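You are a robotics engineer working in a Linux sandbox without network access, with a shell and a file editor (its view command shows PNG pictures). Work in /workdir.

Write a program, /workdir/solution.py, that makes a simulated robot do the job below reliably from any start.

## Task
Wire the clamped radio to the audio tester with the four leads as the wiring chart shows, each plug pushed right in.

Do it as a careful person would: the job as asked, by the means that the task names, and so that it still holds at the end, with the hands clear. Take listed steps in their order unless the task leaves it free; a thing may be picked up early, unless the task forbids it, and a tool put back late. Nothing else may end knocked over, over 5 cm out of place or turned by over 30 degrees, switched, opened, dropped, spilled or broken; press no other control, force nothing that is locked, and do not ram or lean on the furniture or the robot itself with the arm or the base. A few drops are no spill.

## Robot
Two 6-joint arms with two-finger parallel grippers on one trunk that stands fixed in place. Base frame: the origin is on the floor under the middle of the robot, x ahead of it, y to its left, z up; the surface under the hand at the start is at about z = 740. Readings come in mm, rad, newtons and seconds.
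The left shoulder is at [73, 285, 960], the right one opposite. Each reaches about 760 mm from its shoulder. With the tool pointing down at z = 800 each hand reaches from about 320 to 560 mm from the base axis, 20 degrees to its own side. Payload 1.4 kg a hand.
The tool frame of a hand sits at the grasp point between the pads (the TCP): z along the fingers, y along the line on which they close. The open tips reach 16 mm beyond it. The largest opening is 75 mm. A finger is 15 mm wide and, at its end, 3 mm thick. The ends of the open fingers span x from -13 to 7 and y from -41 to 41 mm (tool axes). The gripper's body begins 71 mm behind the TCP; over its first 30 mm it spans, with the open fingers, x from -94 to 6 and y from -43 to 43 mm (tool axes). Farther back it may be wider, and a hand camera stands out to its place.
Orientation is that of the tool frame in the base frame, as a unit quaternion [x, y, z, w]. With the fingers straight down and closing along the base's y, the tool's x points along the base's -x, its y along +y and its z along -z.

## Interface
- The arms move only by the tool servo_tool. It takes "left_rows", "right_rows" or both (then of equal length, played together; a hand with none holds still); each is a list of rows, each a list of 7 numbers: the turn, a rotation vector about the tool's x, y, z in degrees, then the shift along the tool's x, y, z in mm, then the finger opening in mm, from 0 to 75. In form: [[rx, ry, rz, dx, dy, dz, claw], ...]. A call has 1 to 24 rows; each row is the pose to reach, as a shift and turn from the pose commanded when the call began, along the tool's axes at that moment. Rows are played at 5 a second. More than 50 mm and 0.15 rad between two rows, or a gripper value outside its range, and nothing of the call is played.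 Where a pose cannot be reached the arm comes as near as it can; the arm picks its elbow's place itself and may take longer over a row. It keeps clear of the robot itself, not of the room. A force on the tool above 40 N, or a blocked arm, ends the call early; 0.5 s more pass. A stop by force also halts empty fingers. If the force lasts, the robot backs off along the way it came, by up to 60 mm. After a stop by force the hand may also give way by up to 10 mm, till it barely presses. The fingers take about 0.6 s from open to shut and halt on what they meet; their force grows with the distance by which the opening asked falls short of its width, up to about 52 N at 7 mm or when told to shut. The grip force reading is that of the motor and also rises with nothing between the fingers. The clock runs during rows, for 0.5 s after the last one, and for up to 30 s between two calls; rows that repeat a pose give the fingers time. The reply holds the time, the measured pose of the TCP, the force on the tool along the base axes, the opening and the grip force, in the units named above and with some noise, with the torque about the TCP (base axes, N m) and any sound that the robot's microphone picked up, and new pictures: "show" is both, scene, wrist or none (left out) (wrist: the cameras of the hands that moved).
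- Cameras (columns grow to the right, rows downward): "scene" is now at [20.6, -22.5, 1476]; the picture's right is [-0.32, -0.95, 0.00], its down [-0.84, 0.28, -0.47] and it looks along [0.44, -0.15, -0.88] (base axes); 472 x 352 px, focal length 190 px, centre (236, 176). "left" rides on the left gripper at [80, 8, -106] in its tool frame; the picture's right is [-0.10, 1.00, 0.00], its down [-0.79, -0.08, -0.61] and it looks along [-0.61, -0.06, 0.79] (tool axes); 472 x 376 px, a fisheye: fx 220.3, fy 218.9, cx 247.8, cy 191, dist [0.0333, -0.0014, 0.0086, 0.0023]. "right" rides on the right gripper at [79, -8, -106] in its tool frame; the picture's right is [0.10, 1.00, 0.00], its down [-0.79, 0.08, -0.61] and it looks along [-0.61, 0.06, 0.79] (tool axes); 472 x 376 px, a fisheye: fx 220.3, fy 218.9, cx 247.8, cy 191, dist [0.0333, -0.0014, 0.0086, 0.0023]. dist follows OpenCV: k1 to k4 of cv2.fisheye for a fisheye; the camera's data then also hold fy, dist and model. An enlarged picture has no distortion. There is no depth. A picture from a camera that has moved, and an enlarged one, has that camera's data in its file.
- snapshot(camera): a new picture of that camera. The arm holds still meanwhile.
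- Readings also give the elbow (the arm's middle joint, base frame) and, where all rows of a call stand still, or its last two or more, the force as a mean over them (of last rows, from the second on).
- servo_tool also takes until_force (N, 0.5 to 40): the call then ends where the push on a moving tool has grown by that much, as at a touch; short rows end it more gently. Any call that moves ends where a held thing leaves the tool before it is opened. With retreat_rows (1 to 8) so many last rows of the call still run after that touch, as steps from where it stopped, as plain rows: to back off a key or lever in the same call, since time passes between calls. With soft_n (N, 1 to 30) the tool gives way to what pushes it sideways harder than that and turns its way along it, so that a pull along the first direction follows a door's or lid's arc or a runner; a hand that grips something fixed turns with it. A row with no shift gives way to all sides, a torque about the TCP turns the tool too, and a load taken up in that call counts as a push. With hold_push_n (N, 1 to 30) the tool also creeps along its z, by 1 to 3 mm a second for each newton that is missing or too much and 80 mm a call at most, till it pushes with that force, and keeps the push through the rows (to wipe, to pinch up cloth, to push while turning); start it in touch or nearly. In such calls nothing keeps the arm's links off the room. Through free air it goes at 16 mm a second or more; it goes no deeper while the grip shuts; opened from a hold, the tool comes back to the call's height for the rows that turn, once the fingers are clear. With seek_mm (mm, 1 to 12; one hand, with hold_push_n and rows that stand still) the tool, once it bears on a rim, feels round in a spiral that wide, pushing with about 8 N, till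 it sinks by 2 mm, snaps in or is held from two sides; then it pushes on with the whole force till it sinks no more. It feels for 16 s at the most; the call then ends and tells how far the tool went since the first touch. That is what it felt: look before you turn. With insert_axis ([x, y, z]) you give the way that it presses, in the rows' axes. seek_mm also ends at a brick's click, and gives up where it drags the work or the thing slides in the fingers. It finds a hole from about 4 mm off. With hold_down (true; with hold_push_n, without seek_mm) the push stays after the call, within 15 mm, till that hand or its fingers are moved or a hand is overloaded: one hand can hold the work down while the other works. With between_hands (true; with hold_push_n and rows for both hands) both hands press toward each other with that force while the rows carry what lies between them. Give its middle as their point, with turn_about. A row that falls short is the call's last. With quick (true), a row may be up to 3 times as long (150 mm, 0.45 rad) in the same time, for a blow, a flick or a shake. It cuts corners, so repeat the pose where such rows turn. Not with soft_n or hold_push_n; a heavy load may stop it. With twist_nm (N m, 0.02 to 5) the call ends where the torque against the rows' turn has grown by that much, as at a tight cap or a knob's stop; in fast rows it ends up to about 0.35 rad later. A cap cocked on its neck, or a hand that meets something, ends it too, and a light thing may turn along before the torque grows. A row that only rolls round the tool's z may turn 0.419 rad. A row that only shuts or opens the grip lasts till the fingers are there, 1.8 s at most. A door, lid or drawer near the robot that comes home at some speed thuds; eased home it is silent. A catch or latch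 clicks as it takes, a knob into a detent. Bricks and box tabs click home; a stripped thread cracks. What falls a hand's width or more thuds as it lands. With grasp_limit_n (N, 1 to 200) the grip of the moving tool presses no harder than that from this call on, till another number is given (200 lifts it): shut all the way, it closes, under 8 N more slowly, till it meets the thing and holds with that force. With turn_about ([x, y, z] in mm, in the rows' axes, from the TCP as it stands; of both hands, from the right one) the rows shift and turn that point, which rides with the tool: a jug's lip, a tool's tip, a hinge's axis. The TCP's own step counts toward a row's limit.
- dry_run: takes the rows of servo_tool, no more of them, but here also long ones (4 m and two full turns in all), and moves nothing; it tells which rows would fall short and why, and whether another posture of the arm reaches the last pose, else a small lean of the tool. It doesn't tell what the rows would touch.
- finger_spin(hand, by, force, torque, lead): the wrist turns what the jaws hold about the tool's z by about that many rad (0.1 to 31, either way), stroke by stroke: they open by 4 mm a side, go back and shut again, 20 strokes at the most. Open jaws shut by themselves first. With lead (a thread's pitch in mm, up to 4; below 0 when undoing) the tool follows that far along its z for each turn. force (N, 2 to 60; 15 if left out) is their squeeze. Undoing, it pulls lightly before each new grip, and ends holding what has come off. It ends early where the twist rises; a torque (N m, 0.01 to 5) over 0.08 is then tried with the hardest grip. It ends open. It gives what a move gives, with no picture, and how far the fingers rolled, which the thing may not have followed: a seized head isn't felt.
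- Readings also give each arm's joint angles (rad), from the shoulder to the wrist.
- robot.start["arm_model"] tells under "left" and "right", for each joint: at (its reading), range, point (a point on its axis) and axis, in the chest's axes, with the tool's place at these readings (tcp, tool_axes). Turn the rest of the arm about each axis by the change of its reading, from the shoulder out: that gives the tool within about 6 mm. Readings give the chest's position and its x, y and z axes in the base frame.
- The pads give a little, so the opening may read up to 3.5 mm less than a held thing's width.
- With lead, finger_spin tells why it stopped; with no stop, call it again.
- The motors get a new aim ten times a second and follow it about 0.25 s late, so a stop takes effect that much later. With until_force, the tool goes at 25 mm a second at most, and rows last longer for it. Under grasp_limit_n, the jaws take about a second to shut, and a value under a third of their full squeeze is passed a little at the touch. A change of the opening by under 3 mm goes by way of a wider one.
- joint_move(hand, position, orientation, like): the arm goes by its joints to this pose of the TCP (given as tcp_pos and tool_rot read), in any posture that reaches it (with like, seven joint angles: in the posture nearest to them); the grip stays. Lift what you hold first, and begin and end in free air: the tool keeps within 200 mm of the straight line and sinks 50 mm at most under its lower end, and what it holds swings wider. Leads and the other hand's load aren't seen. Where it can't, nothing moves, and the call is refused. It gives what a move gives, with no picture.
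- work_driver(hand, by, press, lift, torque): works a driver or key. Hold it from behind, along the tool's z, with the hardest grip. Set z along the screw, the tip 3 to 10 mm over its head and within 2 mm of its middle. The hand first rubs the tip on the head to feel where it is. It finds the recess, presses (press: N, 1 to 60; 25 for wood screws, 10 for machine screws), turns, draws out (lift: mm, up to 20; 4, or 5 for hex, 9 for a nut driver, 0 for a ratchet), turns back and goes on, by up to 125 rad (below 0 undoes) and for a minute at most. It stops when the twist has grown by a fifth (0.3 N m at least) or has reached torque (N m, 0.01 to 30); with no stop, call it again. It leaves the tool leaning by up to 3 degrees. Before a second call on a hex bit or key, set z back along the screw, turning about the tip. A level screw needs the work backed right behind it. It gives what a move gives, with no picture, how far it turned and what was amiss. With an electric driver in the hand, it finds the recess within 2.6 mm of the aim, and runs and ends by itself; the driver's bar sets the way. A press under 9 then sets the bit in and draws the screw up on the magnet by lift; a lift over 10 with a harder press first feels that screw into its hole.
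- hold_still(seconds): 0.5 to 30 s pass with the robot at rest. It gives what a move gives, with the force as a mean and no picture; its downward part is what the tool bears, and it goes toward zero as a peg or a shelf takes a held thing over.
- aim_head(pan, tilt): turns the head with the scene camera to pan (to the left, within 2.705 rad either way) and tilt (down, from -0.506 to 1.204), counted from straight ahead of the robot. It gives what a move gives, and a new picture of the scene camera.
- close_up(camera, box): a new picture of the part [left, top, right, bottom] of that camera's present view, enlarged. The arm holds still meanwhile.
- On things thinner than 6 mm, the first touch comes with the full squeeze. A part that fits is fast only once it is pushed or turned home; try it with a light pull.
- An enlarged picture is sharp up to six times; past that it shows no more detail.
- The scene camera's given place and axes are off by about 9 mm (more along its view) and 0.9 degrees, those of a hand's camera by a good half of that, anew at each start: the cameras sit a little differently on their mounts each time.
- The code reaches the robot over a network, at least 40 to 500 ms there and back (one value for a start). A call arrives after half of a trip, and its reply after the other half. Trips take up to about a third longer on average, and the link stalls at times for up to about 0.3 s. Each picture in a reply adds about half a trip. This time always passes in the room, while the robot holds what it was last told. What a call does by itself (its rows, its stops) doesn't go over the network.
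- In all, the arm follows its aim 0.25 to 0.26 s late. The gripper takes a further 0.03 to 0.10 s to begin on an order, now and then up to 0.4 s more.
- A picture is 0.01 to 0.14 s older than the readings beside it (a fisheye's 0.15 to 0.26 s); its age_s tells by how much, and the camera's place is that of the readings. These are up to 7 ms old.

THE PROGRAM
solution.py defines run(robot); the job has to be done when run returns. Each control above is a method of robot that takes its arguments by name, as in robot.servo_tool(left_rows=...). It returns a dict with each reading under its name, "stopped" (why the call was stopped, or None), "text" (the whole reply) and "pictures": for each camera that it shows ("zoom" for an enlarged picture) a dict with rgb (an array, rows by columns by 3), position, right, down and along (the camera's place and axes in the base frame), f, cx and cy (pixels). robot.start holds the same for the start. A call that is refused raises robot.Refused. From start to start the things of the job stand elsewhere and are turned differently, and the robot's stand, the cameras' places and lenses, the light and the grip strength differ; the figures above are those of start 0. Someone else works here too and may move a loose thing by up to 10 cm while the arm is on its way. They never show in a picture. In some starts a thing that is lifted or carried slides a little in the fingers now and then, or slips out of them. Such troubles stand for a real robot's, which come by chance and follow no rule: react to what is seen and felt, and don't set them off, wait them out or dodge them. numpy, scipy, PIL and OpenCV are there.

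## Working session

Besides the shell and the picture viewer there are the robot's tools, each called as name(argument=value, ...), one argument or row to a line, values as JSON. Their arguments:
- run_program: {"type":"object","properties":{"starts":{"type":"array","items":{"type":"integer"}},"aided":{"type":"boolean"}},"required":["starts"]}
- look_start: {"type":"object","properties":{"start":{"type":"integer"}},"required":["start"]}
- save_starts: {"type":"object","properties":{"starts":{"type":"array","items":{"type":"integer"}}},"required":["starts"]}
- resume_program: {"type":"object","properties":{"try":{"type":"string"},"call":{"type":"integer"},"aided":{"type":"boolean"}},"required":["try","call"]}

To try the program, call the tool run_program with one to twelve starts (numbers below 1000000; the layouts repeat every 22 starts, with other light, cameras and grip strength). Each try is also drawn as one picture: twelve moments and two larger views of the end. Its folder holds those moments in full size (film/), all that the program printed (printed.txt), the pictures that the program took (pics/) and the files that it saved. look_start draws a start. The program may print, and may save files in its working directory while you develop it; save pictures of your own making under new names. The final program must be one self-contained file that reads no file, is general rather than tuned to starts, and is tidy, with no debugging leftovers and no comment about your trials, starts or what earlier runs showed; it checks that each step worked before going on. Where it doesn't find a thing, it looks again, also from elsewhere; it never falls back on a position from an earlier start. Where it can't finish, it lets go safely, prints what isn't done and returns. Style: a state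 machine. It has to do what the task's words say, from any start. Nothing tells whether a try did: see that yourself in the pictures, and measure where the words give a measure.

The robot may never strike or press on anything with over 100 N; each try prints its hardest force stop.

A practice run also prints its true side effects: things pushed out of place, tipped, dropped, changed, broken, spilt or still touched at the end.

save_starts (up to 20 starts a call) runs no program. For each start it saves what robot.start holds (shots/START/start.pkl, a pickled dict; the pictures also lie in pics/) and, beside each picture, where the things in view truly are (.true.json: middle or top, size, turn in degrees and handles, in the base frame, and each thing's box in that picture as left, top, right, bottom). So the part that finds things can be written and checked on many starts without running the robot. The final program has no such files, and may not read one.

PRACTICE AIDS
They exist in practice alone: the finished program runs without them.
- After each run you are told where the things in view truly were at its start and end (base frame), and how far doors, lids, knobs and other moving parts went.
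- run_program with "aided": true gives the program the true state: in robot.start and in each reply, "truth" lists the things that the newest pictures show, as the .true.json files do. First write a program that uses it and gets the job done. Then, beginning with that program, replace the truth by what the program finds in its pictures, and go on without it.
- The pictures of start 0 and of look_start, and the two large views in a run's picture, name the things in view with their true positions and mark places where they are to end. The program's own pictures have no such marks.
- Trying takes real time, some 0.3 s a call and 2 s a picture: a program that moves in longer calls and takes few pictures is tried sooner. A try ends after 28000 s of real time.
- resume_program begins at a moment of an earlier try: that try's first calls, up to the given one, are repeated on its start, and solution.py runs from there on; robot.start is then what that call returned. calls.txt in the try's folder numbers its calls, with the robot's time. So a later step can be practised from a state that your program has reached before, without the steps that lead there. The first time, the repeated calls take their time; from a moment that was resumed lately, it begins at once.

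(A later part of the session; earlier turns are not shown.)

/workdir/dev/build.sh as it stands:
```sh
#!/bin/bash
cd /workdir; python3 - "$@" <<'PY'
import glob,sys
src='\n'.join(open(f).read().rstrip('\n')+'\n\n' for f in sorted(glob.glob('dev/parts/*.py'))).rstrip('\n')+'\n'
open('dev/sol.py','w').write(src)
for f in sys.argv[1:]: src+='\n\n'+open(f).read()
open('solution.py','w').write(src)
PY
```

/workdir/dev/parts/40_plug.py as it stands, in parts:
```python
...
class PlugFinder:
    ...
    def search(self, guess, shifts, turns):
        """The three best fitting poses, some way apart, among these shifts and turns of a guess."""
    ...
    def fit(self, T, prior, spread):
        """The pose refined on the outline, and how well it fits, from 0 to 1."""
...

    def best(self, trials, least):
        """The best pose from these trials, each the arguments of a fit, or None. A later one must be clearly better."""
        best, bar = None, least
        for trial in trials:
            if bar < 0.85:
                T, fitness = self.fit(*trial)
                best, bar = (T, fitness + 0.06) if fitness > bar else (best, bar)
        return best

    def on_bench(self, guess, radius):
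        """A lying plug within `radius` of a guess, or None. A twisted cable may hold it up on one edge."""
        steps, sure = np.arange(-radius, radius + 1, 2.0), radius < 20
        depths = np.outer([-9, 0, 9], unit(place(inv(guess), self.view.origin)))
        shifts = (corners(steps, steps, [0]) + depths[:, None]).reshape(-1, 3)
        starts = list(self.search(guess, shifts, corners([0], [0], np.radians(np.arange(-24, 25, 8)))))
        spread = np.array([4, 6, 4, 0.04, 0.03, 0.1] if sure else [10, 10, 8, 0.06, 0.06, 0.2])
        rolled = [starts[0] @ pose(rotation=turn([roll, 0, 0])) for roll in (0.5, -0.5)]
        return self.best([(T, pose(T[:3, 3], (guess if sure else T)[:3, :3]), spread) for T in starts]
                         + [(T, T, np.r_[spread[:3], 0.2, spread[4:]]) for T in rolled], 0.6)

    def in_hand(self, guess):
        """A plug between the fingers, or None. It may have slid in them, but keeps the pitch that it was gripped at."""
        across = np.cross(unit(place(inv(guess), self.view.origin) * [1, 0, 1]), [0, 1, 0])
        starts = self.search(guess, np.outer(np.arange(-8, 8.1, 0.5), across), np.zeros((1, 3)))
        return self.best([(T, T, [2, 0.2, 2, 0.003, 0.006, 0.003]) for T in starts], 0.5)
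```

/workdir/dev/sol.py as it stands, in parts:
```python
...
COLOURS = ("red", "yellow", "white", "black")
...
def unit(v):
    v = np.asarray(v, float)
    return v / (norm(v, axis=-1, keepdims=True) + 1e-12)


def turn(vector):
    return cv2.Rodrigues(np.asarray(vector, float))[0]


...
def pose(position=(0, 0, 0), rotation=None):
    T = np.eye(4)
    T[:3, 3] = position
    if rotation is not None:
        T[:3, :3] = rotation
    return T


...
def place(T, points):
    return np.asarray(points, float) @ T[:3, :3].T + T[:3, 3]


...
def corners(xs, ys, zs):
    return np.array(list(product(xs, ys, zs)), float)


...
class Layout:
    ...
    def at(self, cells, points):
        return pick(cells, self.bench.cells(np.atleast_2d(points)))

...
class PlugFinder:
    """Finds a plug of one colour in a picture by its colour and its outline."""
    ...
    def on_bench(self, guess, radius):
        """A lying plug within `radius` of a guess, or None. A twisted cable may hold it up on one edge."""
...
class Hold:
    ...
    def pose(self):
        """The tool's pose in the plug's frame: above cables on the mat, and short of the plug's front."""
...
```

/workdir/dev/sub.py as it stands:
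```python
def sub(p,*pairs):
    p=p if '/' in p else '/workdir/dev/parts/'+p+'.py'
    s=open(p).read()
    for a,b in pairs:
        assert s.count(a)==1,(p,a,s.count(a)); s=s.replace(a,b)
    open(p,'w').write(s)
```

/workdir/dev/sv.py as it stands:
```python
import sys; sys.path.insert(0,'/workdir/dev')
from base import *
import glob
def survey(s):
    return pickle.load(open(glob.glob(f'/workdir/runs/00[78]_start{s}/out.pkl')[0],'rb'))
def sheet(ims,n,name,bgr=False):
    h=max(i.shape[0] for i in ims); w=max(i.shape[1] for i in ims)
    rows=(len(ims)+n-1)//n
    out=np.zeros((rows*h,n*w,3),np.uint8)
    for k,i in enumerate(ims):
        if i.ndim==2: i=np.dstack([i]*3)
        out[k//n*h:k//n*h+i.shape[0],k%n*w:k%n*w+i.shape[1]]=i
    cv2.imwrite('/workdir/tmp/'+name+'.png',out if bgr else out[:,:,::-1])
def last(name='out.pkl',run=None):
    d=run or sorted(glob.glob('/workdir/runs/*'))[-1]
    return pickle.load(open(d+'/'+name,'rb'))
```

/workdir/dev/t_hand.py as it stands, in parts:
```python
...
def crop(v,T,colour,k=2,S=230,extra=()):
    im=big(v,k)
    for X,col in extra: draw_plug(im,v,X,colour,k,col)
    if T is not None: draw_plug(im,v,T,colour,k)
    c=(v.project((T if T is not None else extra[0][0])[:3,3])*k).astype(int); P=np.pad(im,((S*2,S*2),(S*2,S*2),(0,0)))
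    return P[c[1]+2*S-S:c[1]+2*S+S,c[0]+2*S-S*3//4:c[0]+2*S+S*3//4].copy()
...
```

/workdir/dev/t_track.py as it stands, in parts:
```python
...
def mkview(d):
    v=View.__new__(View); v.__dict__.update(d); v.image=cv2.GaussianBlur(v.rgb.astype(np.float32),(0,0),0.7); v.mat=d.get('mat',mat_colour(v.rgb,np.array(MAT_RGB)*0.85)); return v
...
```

View /workdir/tmp/b.png

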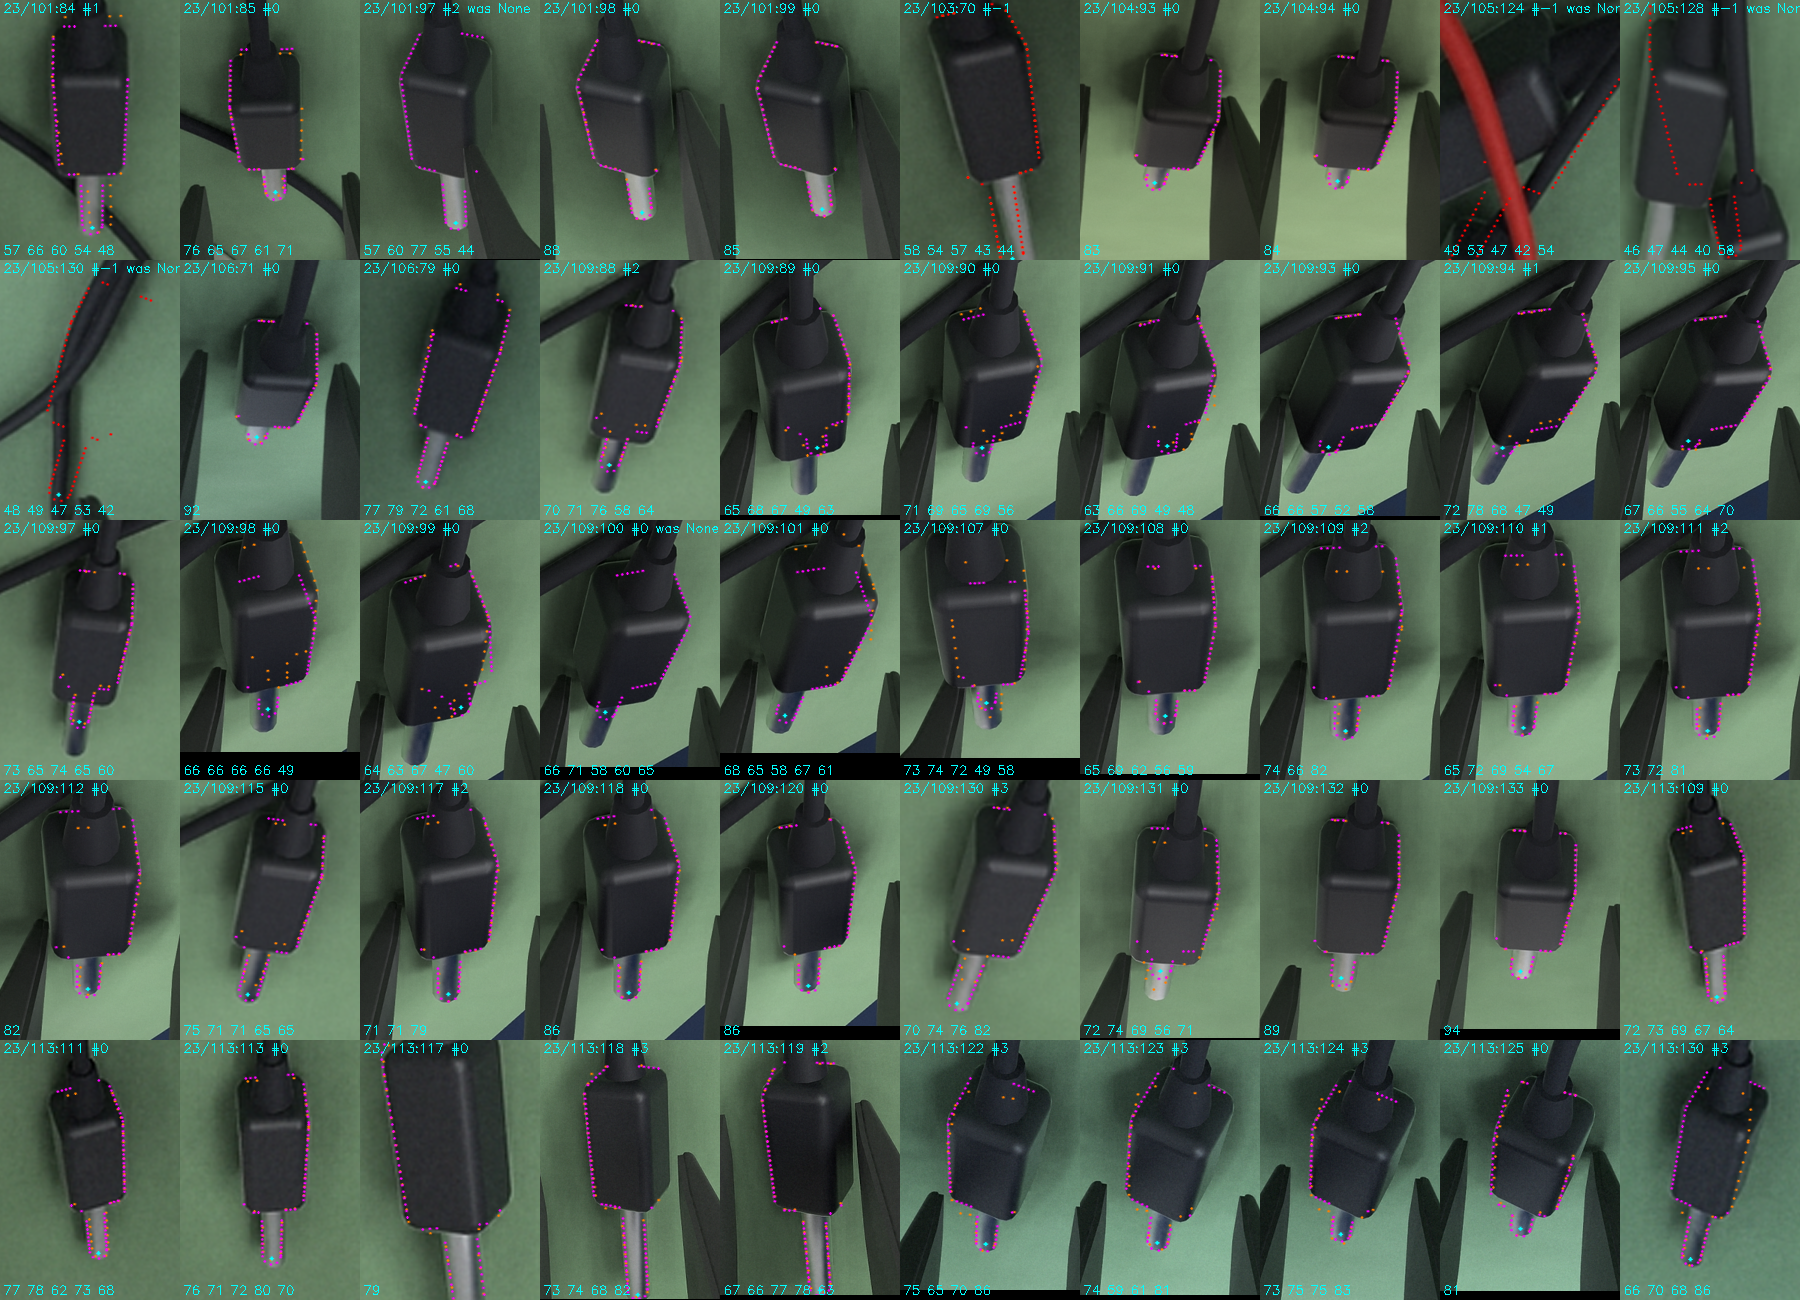

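View /workdir/tmp/a.png

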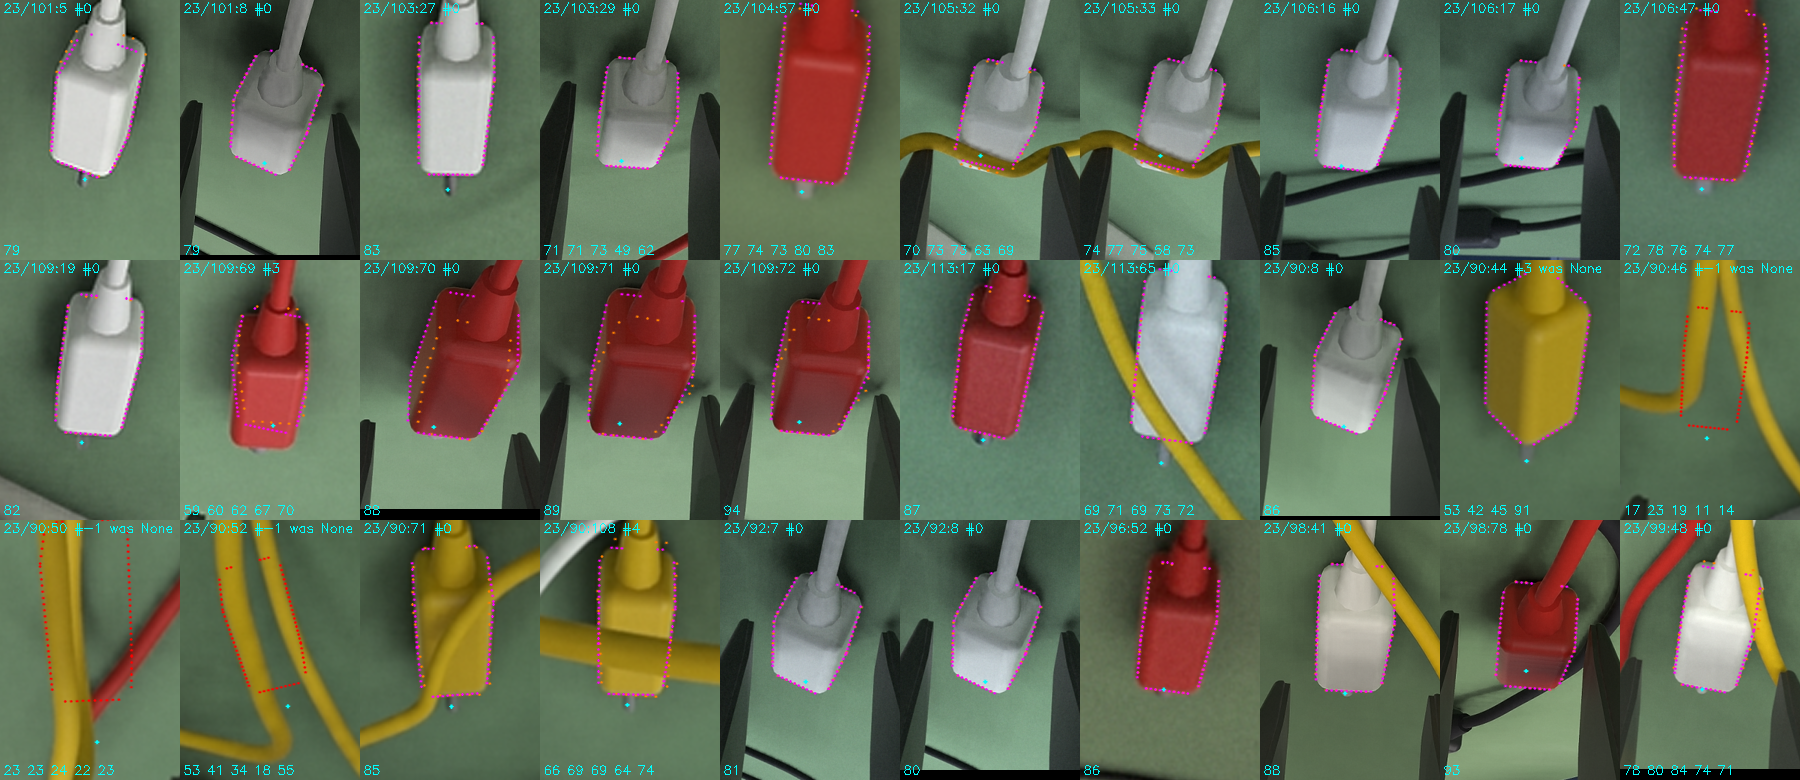

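```bash
cd /workdir && python3 - <<'E'
import sys; sys.path.insert(0,'dev')
from sub import sub
sub('40_plug',('''        depths = np.outer([-9, 0, 9], unit(place(inv(guess), self.view.origin)))
''','''        depths = np.outer(np.arange(-16, 33, 8), unit(place(inv(guess), self.view.origin)))
'''))
E
bash dev/build.sh; python3 dev/t_multi.py '023_start109' bench black
```

```text
33 changed or none 32 time [0.09 0.57]
```

View /workdir/tmp/a.png

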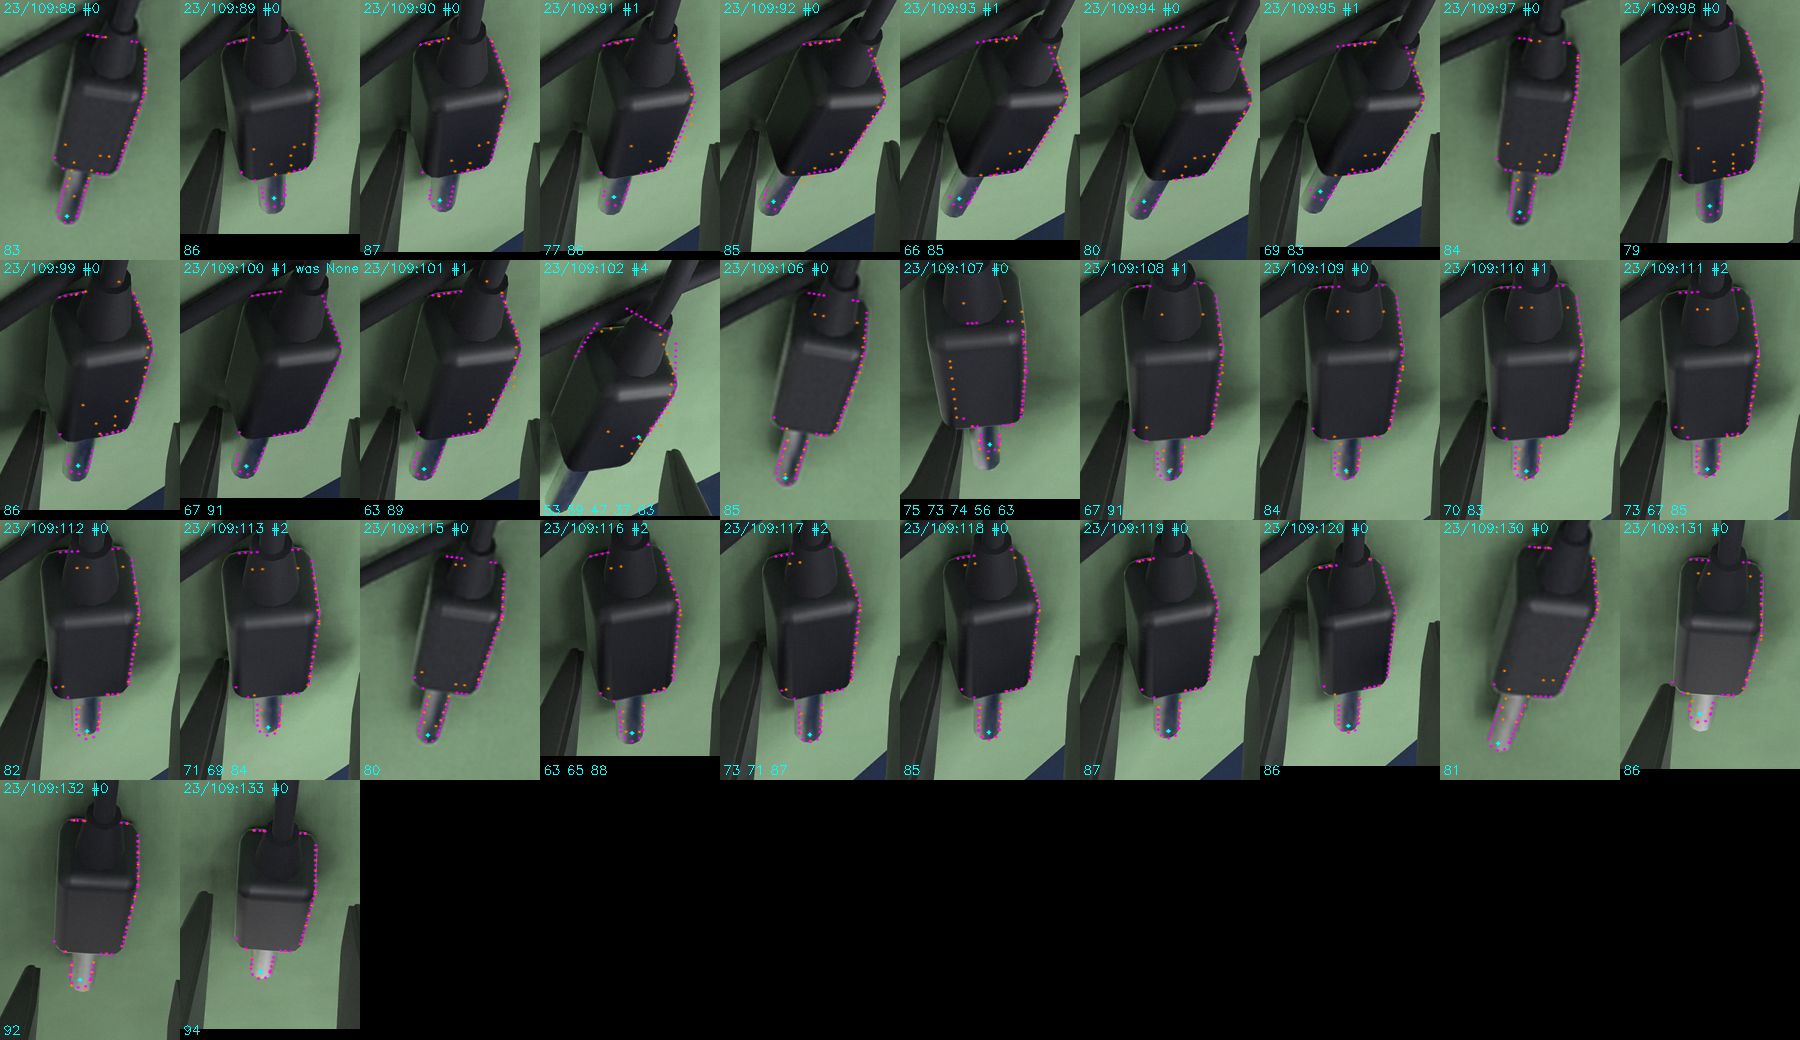

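```bash
cd /workdir && cat dev/gt.py dev/t_chain.py; ls runs/023_start109 runs/023_start109/pics | head -20
```

```text
import sys; sys.path.insert(0,'/workdir/dev')
from t_track import *
import re
def truth_pose(line,colour):
    m=re.search(r'true (\S+) (\S+) (\S+) yaw (\S+) tilt (\S+)',line)
    if not m: return None
    x,y,z,yaw,tilt=map(float,m.groups())
    T=pose([x+.5,y+(.5 if y>0 else -.5)*0,z],turn([0,0,np.radians(yaw)])@turn([0,-np.radians(tilt-90),0])); T[0,3]=x
    return T@pose([-(PIN_LENGTH[colour]-12)/2,0,0])
def hand_set(pats):
    out=[]
    for run in sorted(sum((glob.glob('/workdir/runs/'+p+'*') for p in pats),[])):
        L=open(run+'/log.txt').read().split('\n'); lay=pickle.load(open(sorted(glob.glob(run+'/dbg/*layout.pkl'))[0],'rb')); socks=lay['sockets']
        cen={'radio':[],'tester':[]}; job=None; last=None
        for l in L:
            m=re.search(r'JOB (\w+) (\w+) -> (\w+)',l)
            if m: job=m.groups()
            if ' miss ' in l: last=l
            if l.endswith('RELEASE') and truth_pose(last,job[0]) is not None: cen[job[2]].append(truth_pose(last,job[0])[:3,3]+[15,0,0]-SOCKETS[socks[job[2]][job[0]]])
        P={k:pose([*np.median(v,0)[:2],785.7]) for k,v in cen.items() if v}
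        first=None
        for i,l in enumerate(L):
            m=re.search(r'JOB (\w+) (\w+) -> (\w+)',l)
            if m: job=m.groups(); first=None; benches=[]; hold=re.search(r'lean (\S+) roll (\S+)',l)
            m=re.search(r'\[(\d+)\] bench',l)
            if m: benches.append(f'{run}/dbg/{int(m.group(1)):03d}_bench.pkl')
            m=re.search(r'\[(\d+)\] hand',l)
            if not m: continue
            n=int(m.group(1)); d=pickle.load(open(f'{run}/dbg/{n:03d}_hand.pkl','rb'))
            g=inv(d['tool'])@d['guess']; isfirst=first is None
            if isfirst: first=g; prev=None
            GT=None; f=f'{run}/dbg/{n+1:03d}_sight.pkl'
            if os.path.exists(f) and job[2] in P and truth_pose(l,job[0]) is not None:
                s=pickle.load(open(f,'rb'))
                if s['T'] is not None: GT=s['T']@inv(P[job[2]])@truth_pose(l,job[0]); prev=inv(d['tool'])@GT
            out.append(dict(run=run.split('/')[-1],n=n,d=d,colour=job[0],side=job[1],first=isfirst,guess=d['tool']@first,GT=GT,job=job,benches=list(benches),hold=hold and hold.groups()))
    return out
def err(T,GT,colour):
    tip=[15+PIN_LENGTH[colour],0,0]; D=inv(GT)@T
    return np.r_[place(D,tip)-tip,np.degrees(np.arcsin(D[2,0]))]
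if __name__=='__main__':
    S=hand_set(sys.argv[1:]); pickle.dump(S,open('/workdir/tmp/hands.pkl','wb'))
    for c in COLOURS:
        for name,key in(('guess',lambda s:s['guess']),('fit',lambda s:s['d']['T'])):
            E=np.array([err(key(s),s['GT'],c) for s in S if s['colour']==c and s['GT'] is not None and s['first'] and key(s) is not None])
            print(c,name,len(E),'median',np.median(E,0).round(1),'mad',(1.48*np.median(np.abs(E-np.median(E,0)),0)).round(1),'max',np.abs(E).max(0).round(1))
import sys; sys.path.insert(0,'/workdir/dev')
from gt import *
from multiprocessing import Pool
S=[s for s in pickle.load(open('/workdir/tmp/hands.pkl','rb')) if s['GT'] is not None and s['first']]
def finder(d):
    v=mkview(d['view']); return PlugFinder(v,d['colour'])
def chain(s):
    plug=None
    for f in s['benches']:
        d=pickle.load(open(f,'rb')); T=finder(d).on_bench(d['guess'] if plug is None else plug,*d['args'])
        plug=plug if T is None else T
    held=inv(d['tool'])@plug
    along,across=unit(held[:3,0]*[1,0,1]),[0,np.sign(held[1,1]),0]
    return s['d']['tool']@pose(held[:3,3]*[1,0,1],np.column_stack([along,across,np.cross(along,across)]))
def stats(name,E):
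    E=np.array(E); print(f'{name:16s}',len(E),'med',np.median(E,0).round(1),'rms',np.sqrt(((E-[0,0,0,-2])**2).mean(0)).round(1),'max',np.abs(E).max(0).round(1))
def both(s):
    g=chain(s); F=finder(s['d']); T=F.in_hand(g); return g,T,F.quality
if __name__=='__main__':
    from t_hand import crop
    from sv import sheet
    with Pool(2) as p: R=p.map(both,S)
    for c in COLOURS:
        stats(c+' guess',[err(r[0],s['GT'],c) for s,r in zip(S,R) if s['colour']==c])
        stats(c+' fit',[err(r[1],s['GT'],c) for s,r in zip(S,R) if s['colour']==c and r[1] is not None]); print('   fitness',np.sort([np.mean(r[2]) for s,r in zip(S,R) if s['colour']==c])[:5])
    ims=[]
    for s,(g,T,q) in zip(S,R):
        e=None if T is None else err(T,s['GT'],s['colour'])
        if e is None or np.abs(e[1:3]).max()>1.8:
            tag=f"{s['run'][1:3]}/{s['run'][9:]}:{s['n']}"; print(tag,s['colour'],s['hold'],err(g,s['GT'],s['colour']).round(1),e if e is None else e.round(1),np.round(q,2))
            im=crop(mkview(s['d']['view']),T,s['colour'],1.0,170,[(s['GT'],(0,255,0))]); cv2.putText(im,tag,(3,15),0,.5,(0,255,255),1); ims.append(im)
    if ims: sheet(ims[:14],7,'a')
runs/023_start109:
calls.txt
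dbg
film
film.png
log.txt
pics
printed.txt
solution.py

runs/023_start109/pics:
000_left.json
000_left.png
000_right.json
000_right.png
000_scene.json
000_scene.png
003_scene.json
003_scene.png
004_zoom.json
```

```bash
cd /workdir && python3 dev/gt.py 021 023 | grep -E "black|white"; echo NEW; python3 dev/t_chain.py | grep -v fitness | head -30; cp dev/sol.py tmp/sol_new.py; cat dev/parts_023/*.py > dev/sol.py; echo OLD; python3 dev/t_chain.py | grep -v fitness | head -8; cp tmp/sol_new.py dev/sol.py
```

```text
NEW
red guess        8 med [ 1.3 -0.5  2.1 -1.2] rms [2.1 1.6 2.4 1.2] max [3.6 3.1 3.7 3.5]
red fit          8 med [ 1.5 -0.4  1.6 -1.3] rms [2.5 1.6 2.1 1.2] max [4.7 3.  3.9 3.5]
yellow guess     8 med [-1.7  0.2  1.3 -3.1] rms [2.6 0.9 2.7 1.1] max [5.3 1.5 5.9 3.8]
yellow fit       8 med [-0.7  0.2  2.  -3. ] rms [1.8 0.9 2.5 1.1] max [2.8 1.5 3.7 3.7]
white guess      9 med [ 4.2 -0.7  0.9 -0.4] rms [7.4 1.3 3.2 1.8] max [19.3  2.2  5.7  2.2]
white fit        9 med [ 3.6 -0.5  0.9 -0.4] rms [7.3 1.2 2.5 1.8] max [19.7  2.1  4.4  2.2]
black guess      6 med [1.  0.1 1.  0. ] rms [3.5 1.5 3.7 1.9] max [6.3 3.2 6.3 3.1]
black fit        6 med [-0.9  0.2  2.8 -0. ] rms [2.8 1.4 3.3 1.8] max [4.7 3.  4.2 3. ]
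20/48:8 white ('35', '-21') [ 4.2 -2.2  4.1  0.3] [ 1.5 -2.1  4.4  0.3] [0.84 0.79]
20/48:18 white ('35', '0') [-0.7 -0.1  3.  -0.4] [-0.8 -0.   3.3 -0.4] [0.33 0.43]
20/48:28 yellow ('35', '0') [-5.3  1.5  3.1 -1.9] [-2.8  1.2  2.8 -1.9] [0.75 0.9 ]
20/48:38 yellow ('35', '0') [-2.6 -1.4  3.3 -2.2] [-1.2 -1.5  3.5 -2.1] [0.47 0.65]
20/48:48 red ('35', '0') [-2.3 -0.   3.7 -1.2] [-1.7  0.1  2.7 -1.2] [0.38 0.66]
20/48:58 red ('35', '0') [-0.2 -3.1  3.5 -0.3] [ 1.  -3.   3.9 -0.4] [0.69 0.92]
20/48:71 black ('30', '-21') [1.5 3.2 6.3 0.6] [-1.9  3.   4.2  0.3] [0.67 0.78]
20/58:10 white ('20', '-21') [5.5 0.1 3.9 0.1] [2.8 0.4 2.1 0.1] [0.33 0.48]
20/58:21 white ('45', '0') [ 4.6  0.6  0.9 -0.6] [ 3.7  0.7  2.  -0.7] [0.78 0.88]
20/58:49 yellow ('35', '0') [ 1.3  0.3  0.8 -1.4] [ 1.8  0.5  2.  -1.5] [0.84 0.89]
20/58:59 red ('35', '0') [ 2.1  2.1  1.1 -1.3] [ 1.8  2.4  1.6 -1.3] [0.73 0.91]
20/58:87 black ('35', '-7') [ 0.6  1.   2.7 -0. ] [-2.2  0.8  3.8 -0.1] [0.46 0.62]
20/67:39 yellow ('35', '0') [ 0.   0.4 -0.1 -3.8] [ 2.   0.1  2.  -3.6] [0.72 0.9 ]
20/67:73 black ('35', '7') [-5.1 -1.6  1.5 -3.1] [-4.7 -1.6  4.  -3. ] [0.5  0.58]
20/67:87 black ('35', '21') [-0.3  0.2 -5.8  0.1] [ 0.2  0.1 -3.7  0.2] [0.24 0.61]
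20/69:22 red ('25', '-21') [ 2.4 -0.9  3.3 -3.5] [ 3.3 -1.   1.9 -3.5] [0.74 0.93]
20/69:34 yellow ('40', '-21') [-2.8 -1.1  5.9 -3.8] [-1.5 -1.3  3.7 -3.7] [0.68 0.95]
20/69:58 white ('35', '0') [19.3 -0.7 -5.7 -1.2] [19.7 -0.5 -3.5 -1.2] [0.37 0.45]
20/69:72 white ('35', '0') [ 3.3  1.  -3.9  1.1] [ 4.   1.2 -2.2  1. ] [0.45 0.65]
OLD
red guess        8 med [-0.2 -0.5  2.4 -1.9] rms [2.2 1.6 2.5 1.1] max [4.  3.1 3.8 3.5]
red fit          8 med [ 0.7 -0.5  1.7 -1.9] rms [2.5 1.6 2.1 1.1] max [4.6 3.  3.9 3.4]
yellow guess     8 med [-1.6  0.2  1.3 -3.1] rms [2.5 0.9 2.7 1.2] max [4.8 1.5 6.  4.2]
yellow fit       8 med [-0.6  0.2  2.  -3. ] rms [1.8 0.9 2.5 1.1] max [2.5 1.4 3.8 4.1]
white guess      9 med [ 1.5 -0.2  1.1 -1.9] rms [2.  1.2 3.4 1.1] max [3.  2.2 5.5 4. ]
white fit        9 med [ 1.4 -0.1  1.9 -2. ] rms [1.8 1.2 2.5 1.1] max [2.6 2.2 4.2 4. ]
black guess      6 med [ 0.1  0.1  0.9 -0.5] rms [2.9 1.5 3.7 1.5] max [4.7 3.2 6.6 3. ]
black fit        6 med [-1.8  0.1  2.9 -0.4] rms [2.7 1.5 3.4 1.5] max [4.5 3.2 4.3 2.9]Traceback (most recent call last):
  File "/workdir/dev/gt.py", line 42, in <module>
    S=hand_set(sys.argv[1:]); pickle.dump(S,open('/workdir/tmp/hands.pkl','wb'))
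  File "/workdir/dev/gt.py", line 13, in hand_set
    L=open(run+'/log.txt').read().split('\n'); lay=pickle.load(open(sorted(glob.glob(run+'/dbg/*layout.pkl'))[0],'rb')); socks=lay['sockets']
                                                                    ~~~~~~~~~~~~~~~~~~~~~~~~~~~~~~~~~~~~~~~~~^^^
IndexError: list index out of range
```

```bash
cd /workdir && sed -i "s|    for run in sorted(sum((glob.glob('/workdir/runs/'+p+'\*') for p in pats),\[\])):|&\n        if not glob.glob(run+'/dbg/*layout.pkl'): continue|" dev/gt.py && python3 dev/gt.py 020 021 023 | grep -E "black|white"; cat > tmp/cmp.sh <<'E'
cd /workdir; python3 dev/t_chain.py | grep -E "guess|fit " | head -8
E
echo NEW; bash tmp/cmp.sh; cp dev/sol.py tmp/sol_new.py; cat dev/parts_023/*.py > dev/sol.py; echo OLD; bash tmp/cmp.sh; cp tmp/sol_new.py dev/sol.py
```

```text
white guess 43 median [-0.1 -0.4  1.  -2.4] mad [3.2 1.4 2.9 0.7] max [31.1 26.2  9.9 18.3]
white fit 43 median [ 0.3 -0.6  1.6 -2.4] mad [2.2 1.6 2.  0.7] max [31.8 27.1  9.4 18.3]
black guess 30 median [ 0.9  0.1 -0.  -0.9] mad [4.  2.  4.6 0.8] max [36.5 33.8 11.1 14.5]
black fit 30 median [-0.1  0.1  1.  -0.7] mad [3.5 2.  3.6 0.7] max [36.8 34.3  8.9 14.5]
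NEW
red guess        43 med [ 0.6 -0.7  0.6 -2.2] rms [3.  2.1 2.5 1.6] max [9.  4.  6.3 6. ]
red fit          43 med [ 1.3 -0.5  1.4 -2.2] rms [3.  2.1 2.4 1.6] max [9.2 4.  5.2 5.9]
yellow guess     47 med [-2.6  0.4  0.9 -3.4] rms [6.2 8.  3.9 5.8] max [23.3 24.2 10.5 28.7]
yellow fit       47 med [-1.3  0.5  1.8 -3.3] rms [5.7 8.7 3.8 5.8] max [23.6 26.4 10.2 28.7]
white guess      43 med [ 2.7 -0.5 -0.3 -1. ] rms [9.9 4.6 3.6 2.5] max [40.6 28.3 12.8 15.9]
white fit        40 med [ 2.1 -0.5  0.9 -1. ] rms [7.  4.9 2.4 2.6] max [31.8 29.1  8.1 15.9]
black guess      30 med [ 1.5  0.1 -0.3 -0.7] rms [7.8 6.3 4.6 3.4] max [36.6 32.8 11.5 15.3]
black fit        30 med [ 0.7  0.1  0.9 -0.7] rms [7.7 6.4 3.8 3.4] max [36.8 33.5  8.7 15.2]
OLD
red guess        43 med [-0.4 -0.7  0.6 -2.4] rms [3.  2.1 2.6 1.3] max [8.6 4.  6.6 5. ]
red fit          43 med [ 1.1 -0.5  1.4 -2.4] rms [2.9 2.1 2.4 1.3] max [8.7 4.1 5.2 4.8]
yellow guess     47 med [-2.6  0.4  1.  -3.3] rms [6.2 8.  3.9 5.8] max [23.1 24.2 11.  28. ]
yellow fit       47 med [-1.2  0.4  2.  -3.2] rms [5.7 8.6 3.9 5.7] max [23.4 26.2 10.6 28. ]
white guess      43 med [-0.1 -0.4  1.  -2.4] rms [5.5 4.3 3.3 2.7] max [31.1 26.2  9.9 18.3]
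white fit        43 med [ 0.6 -0.6  1.5 -2.4] rms [5.4 4.4 2.7 2.7] max [31.8 27.1  7.  18.3]
black guess      30 med [ 0.9  0.1 -0.  -0.9] rms [7.7 6.5 4.7 3.2] max [36.5 33.8 11.1 14.5]
black fit        30 med [-0.1  0.1  1.  -0.7] rms [7.7 6.5 3.8 3.2] max [36.8 34.3  8.9 14.5]
```

```bash
cd /workdir && cat > dev/t_chain2.py <<'E'
import sys; sys.path.insert(0,'/workdir/dev')
from gt import *
from t_hand import crop
from sv import sheet
from multiprocessing import Pool
np.set_printoptions(precision=1,suppress=True,linewidth=200)
S=[s for s in pickle.load(open('/workdir/tmp/hands.pkl','rb')) if s['first']]
def chain(s):
    plug=None; tr=[]
    for f in s['benches']:
        d=pickle.load(open(f,'rb')); F=PlugFinder(mkview(d['view']),d['colour']); T=F.on_bench(d['guess'] if plug is None else plug,*d['args'])
        plug=plug if T is None else T; tr.append(None if T is None or d['T'] is None else place(inv(d['T']),T[:3,3])@unit(place(inv(d['T']),F.view.origin)))
    if plug is None: return None
    old=d['tool']@inv(s['d']['tool'])@s['guess']; diff=place(inv(old),plug[:3,3]); im=None
    gt=None if s['GT'] is None else d['tool']@inv(s['d']['tool'])@s['GT']; ray=unit(F.view.origin-plug[:3,3])
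    e=None if gt is None else ((plug-gt)[:3,3]@ray,(old-gt)[:3,3]@ray)
    if norm(diff[[0,2]])>4:
        im=crop(F.view,plug,s['colour'],0.8,130,[(old,(255,128,0))]); cv2.putText(im,f"{s['run'][1:3]}/{s['run'][9:]}:{s['n']}",(3,15),0,.5,(0,255,255),1)
    return diff,tr,im,e
if __name__=='__main__':
    with Pool(2) as p: R=p.map(chain,S)
    for s,r in zip(S,R):
        if r is None or r[2] is not None: print(s['run'],s['n'],s['colour'],r and (r[0],[x and round(x) for x in r[1]],r[3] and np.array(r[3])))
    for c in COLOURS:
        E=np.array([r[3] for s,r in zip(S,R) if r and r[3] and s['colour']==c and abs(r[3][1])<12]); print(c,len(E),'depth err new/old: med',np.median(E,0),'mad',1.48*np.median(np.abs(E-np.median(E,0)),0),'rms',np.sqrt((E**2).mean(0)))
    ims=[r[2] for r in R if r and r[2] is not None]
    if ims: sheet(ims[:21],7,'a')
E
python3 dev/t_chain2.py
```

```text
020_start67 8 white (array([ 4.4, -1.2, -2.4]), [-2, -5, -5], array([-5.5, -0.6]))
020_start69 58 white (array([19.2,  2.6, -7.2]), [np.float64(0.0), -1, -4, -21], array([-19.6,   1. ]))
020_start69 94 white (array([ 5.5, -0.5, -3.8]), [-2, -6, -7], None)
020_start69 99 white (array([ 6.9,  1.9, -5.5]), [-4, -8, None], array([-1.3,  7.6]))
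021_start70 10 white (array([ 3.7,  2.2, -1.7]), [0, -2, -2, -4, -4], array([0.8, 4.9]))
021_start72 23 red (array([ 4.4, -0.6, -1.8]), [0, 0, -1, -3, -5], array([0.2, 4.9]))
021_start72 53 white (array([ 6. ,  0.4, -2.6]), [-2, -2, -8, None], array([-2.5,  4.1]))
021_start80 102 black (array([ 3.7, -4.6, -1.7]), [1, 0, -4], None)
021_start82 18 white (array([ 5. ,  1.5, -1.8]), [-1, -2, -5], array([-2.3,  3. ]))
021_start91 56 white (array([ 34.4,  -0.3, -12.1]), [0, -3, -18, -36], array([-41.9,  -5.5]))
021_start91 69 white (array([ 4. ,  1.7, -1.3]), [-2, -2, -3, -4, -4], array([-4.9, -0.6]))
023_start101 10 white (array([ 6.3,  1.9, -2.8]), [0, -6, -2, -3, -7], array([-6.5,  0.4]))
023_start103 30 white (array([22.4,  3. , -8. ]), [-3, -6, -24], array([-22.4,   1.6]))
023_start106 18 white (array([20.1,  4.1, -6.1]), [-1, -1, -21], array([-12.5,   8.7]))
023_start92 10 white (array([ 3.9, -1. , -1.8]), [-2, -2, -3, -3, -4], array([-1.3,  2.9]))
red 43 depth err new/old: med [0.6 1.5] mad [2.9 3.2] rms [3.2 3.3]
yellow 47 depth err new/old: med [2.8 2.9] mad [3.1 2.5] rms [4.  3.9]
white 43 depth err new/old: med [-1.3  1.3] mad [3.2 2.8] rms [8.6 3.3]
black 29 depth err new/old: med [-1.5  0.1] mad [4.8 4. ] rms [5.  5.1]
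```

View /workdir/tmp/a.png

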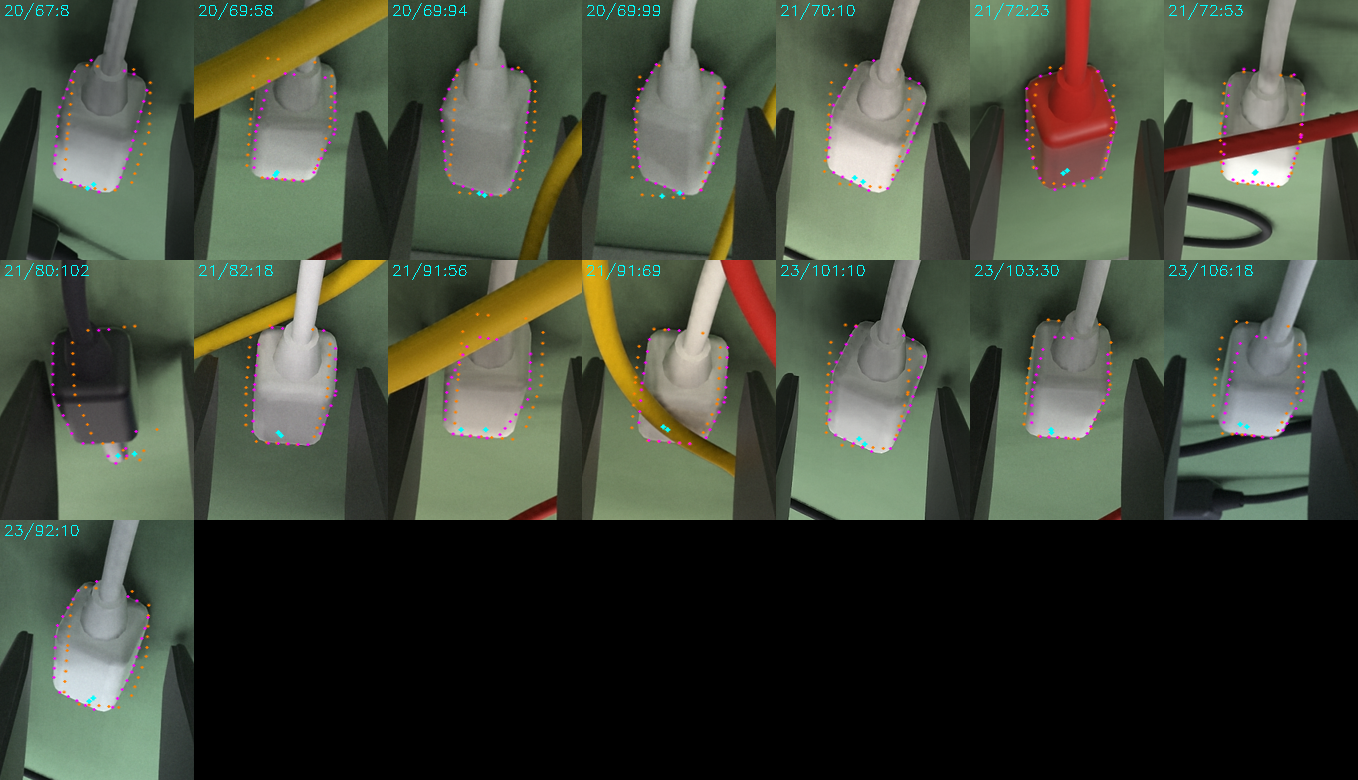

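```bash
cd /workdir && python3 - <<'E'
src=open('dev/parts/40_plug.py').read()
a=src.index('    def best(self')
src=src[:a]+'''    def best(self, trials, least):
        """The best pose from these trials, each the arguments of a fit, or None. A later one must be clearly better."""
        best, bar = None, least
        for trial in trials:
            T, fitness = self.fit(*trial)
            if fitness > bar:
                best, bar = T, fitness + 0.06
            if bar > 0.86:
                break
        return best

    def lying(self, guess, radius):
        """Trials for a lying plug: as far off as guessed, then nearer (a stretched arm sags), then up on one edge."""
        steps, turns = np.arange(-radius, radius + 1, 2.0), corners([0], [0], np.radians(np.arange(-24, 25, 8)))
        shifts, sure = corners(steps, steps, [0]), radius < 20
        spread = np.array([4, 6, 4, 0.04, 0.03, 0.1] if sure else [10, 10, 8, 0.06, 0.06, 0.2])
        first = next(self.search(guess, shifts, turns))
        yield first, guess if sure else first, spread
        depths = np.outer([-8, 0, 8, 16, 24, 32], unit(place(inv(guess), self.view.origin)))
        for T in self.search(guess, (shifts + depths[:, None]).reshape(-1, 3), turns):
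            yield T, T, spread
        for roll in (0.5, -0.5):
            T = first @ pose(rotation=turn([roll, 0, 0]))
            yield T, T, np.r_[spread[:3], 0.2, spread[4:]]

    def on_bench(self, guess, radius):
        """A lying plug within `radius` of a guess: its pose, or None."""
        return self.best(self.lying(guess, radius), 0.6)

    def in_hand(self, guess):
        """A plug between the fingers, or None. It may have slid in them, but keeps the pitch that it was gripped at."""
        across = np.cross(unit(place(inv(guess), self.view.origin) * [1, 0, 1]), [0, 1, 0])
        starts = self.search(guess, np.outer(np.arange(-8, 8.1, 0.5), across), np.zeros((1, 3)))
        return self.best(((T, T, [2, 0.2, 2, 0.003, 0.006, 0.003]) for T in starts), 0.5)
'''
open('dev/parts/40_plug.py','w').write(src)
E
bash dev/build.sh; python3 dev/t_chain2.py;  cp tmp/a.png tmp/b.png; python3 dev/t_multi.py '02[13]*' bench black
```

```text
020_start69 94 white (array([ 3.8, -0.6, -2.8]), [-2, -5, -5], None)
020_start69 99 white (array([ 6. ,  1.8, -4.9]), [-4, -8, None], array([-0.2,  7.6]))
023_start101 87 black (array([ 3.7, -0.1, -1.5]), [-13, -7, -4], array([-3.9,  0.1]))
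023_start98 94 black (array([ 3.8,  0.7, -1.6]), [0, 0, -4], array([-3.2,  0.9]))
red 43 depth err new/old: med [1.4 1.5] mad [3.  3.2] rms [3.3 3.3]
yellow 47 depth err new/old: med [3.  2.9] mad [2.6 2.5] rms [3.9 3.9]
white 43 depth err new/old: med [0.6 1.3] mad [2.9 2.8] rms [3.  3.3]
black 29 depth err new/old: med [-1.3  0.1] mad [4.3 4. ] rms [4.9 5.1]
260 changed or none 78 time [0.1  0.94]
```

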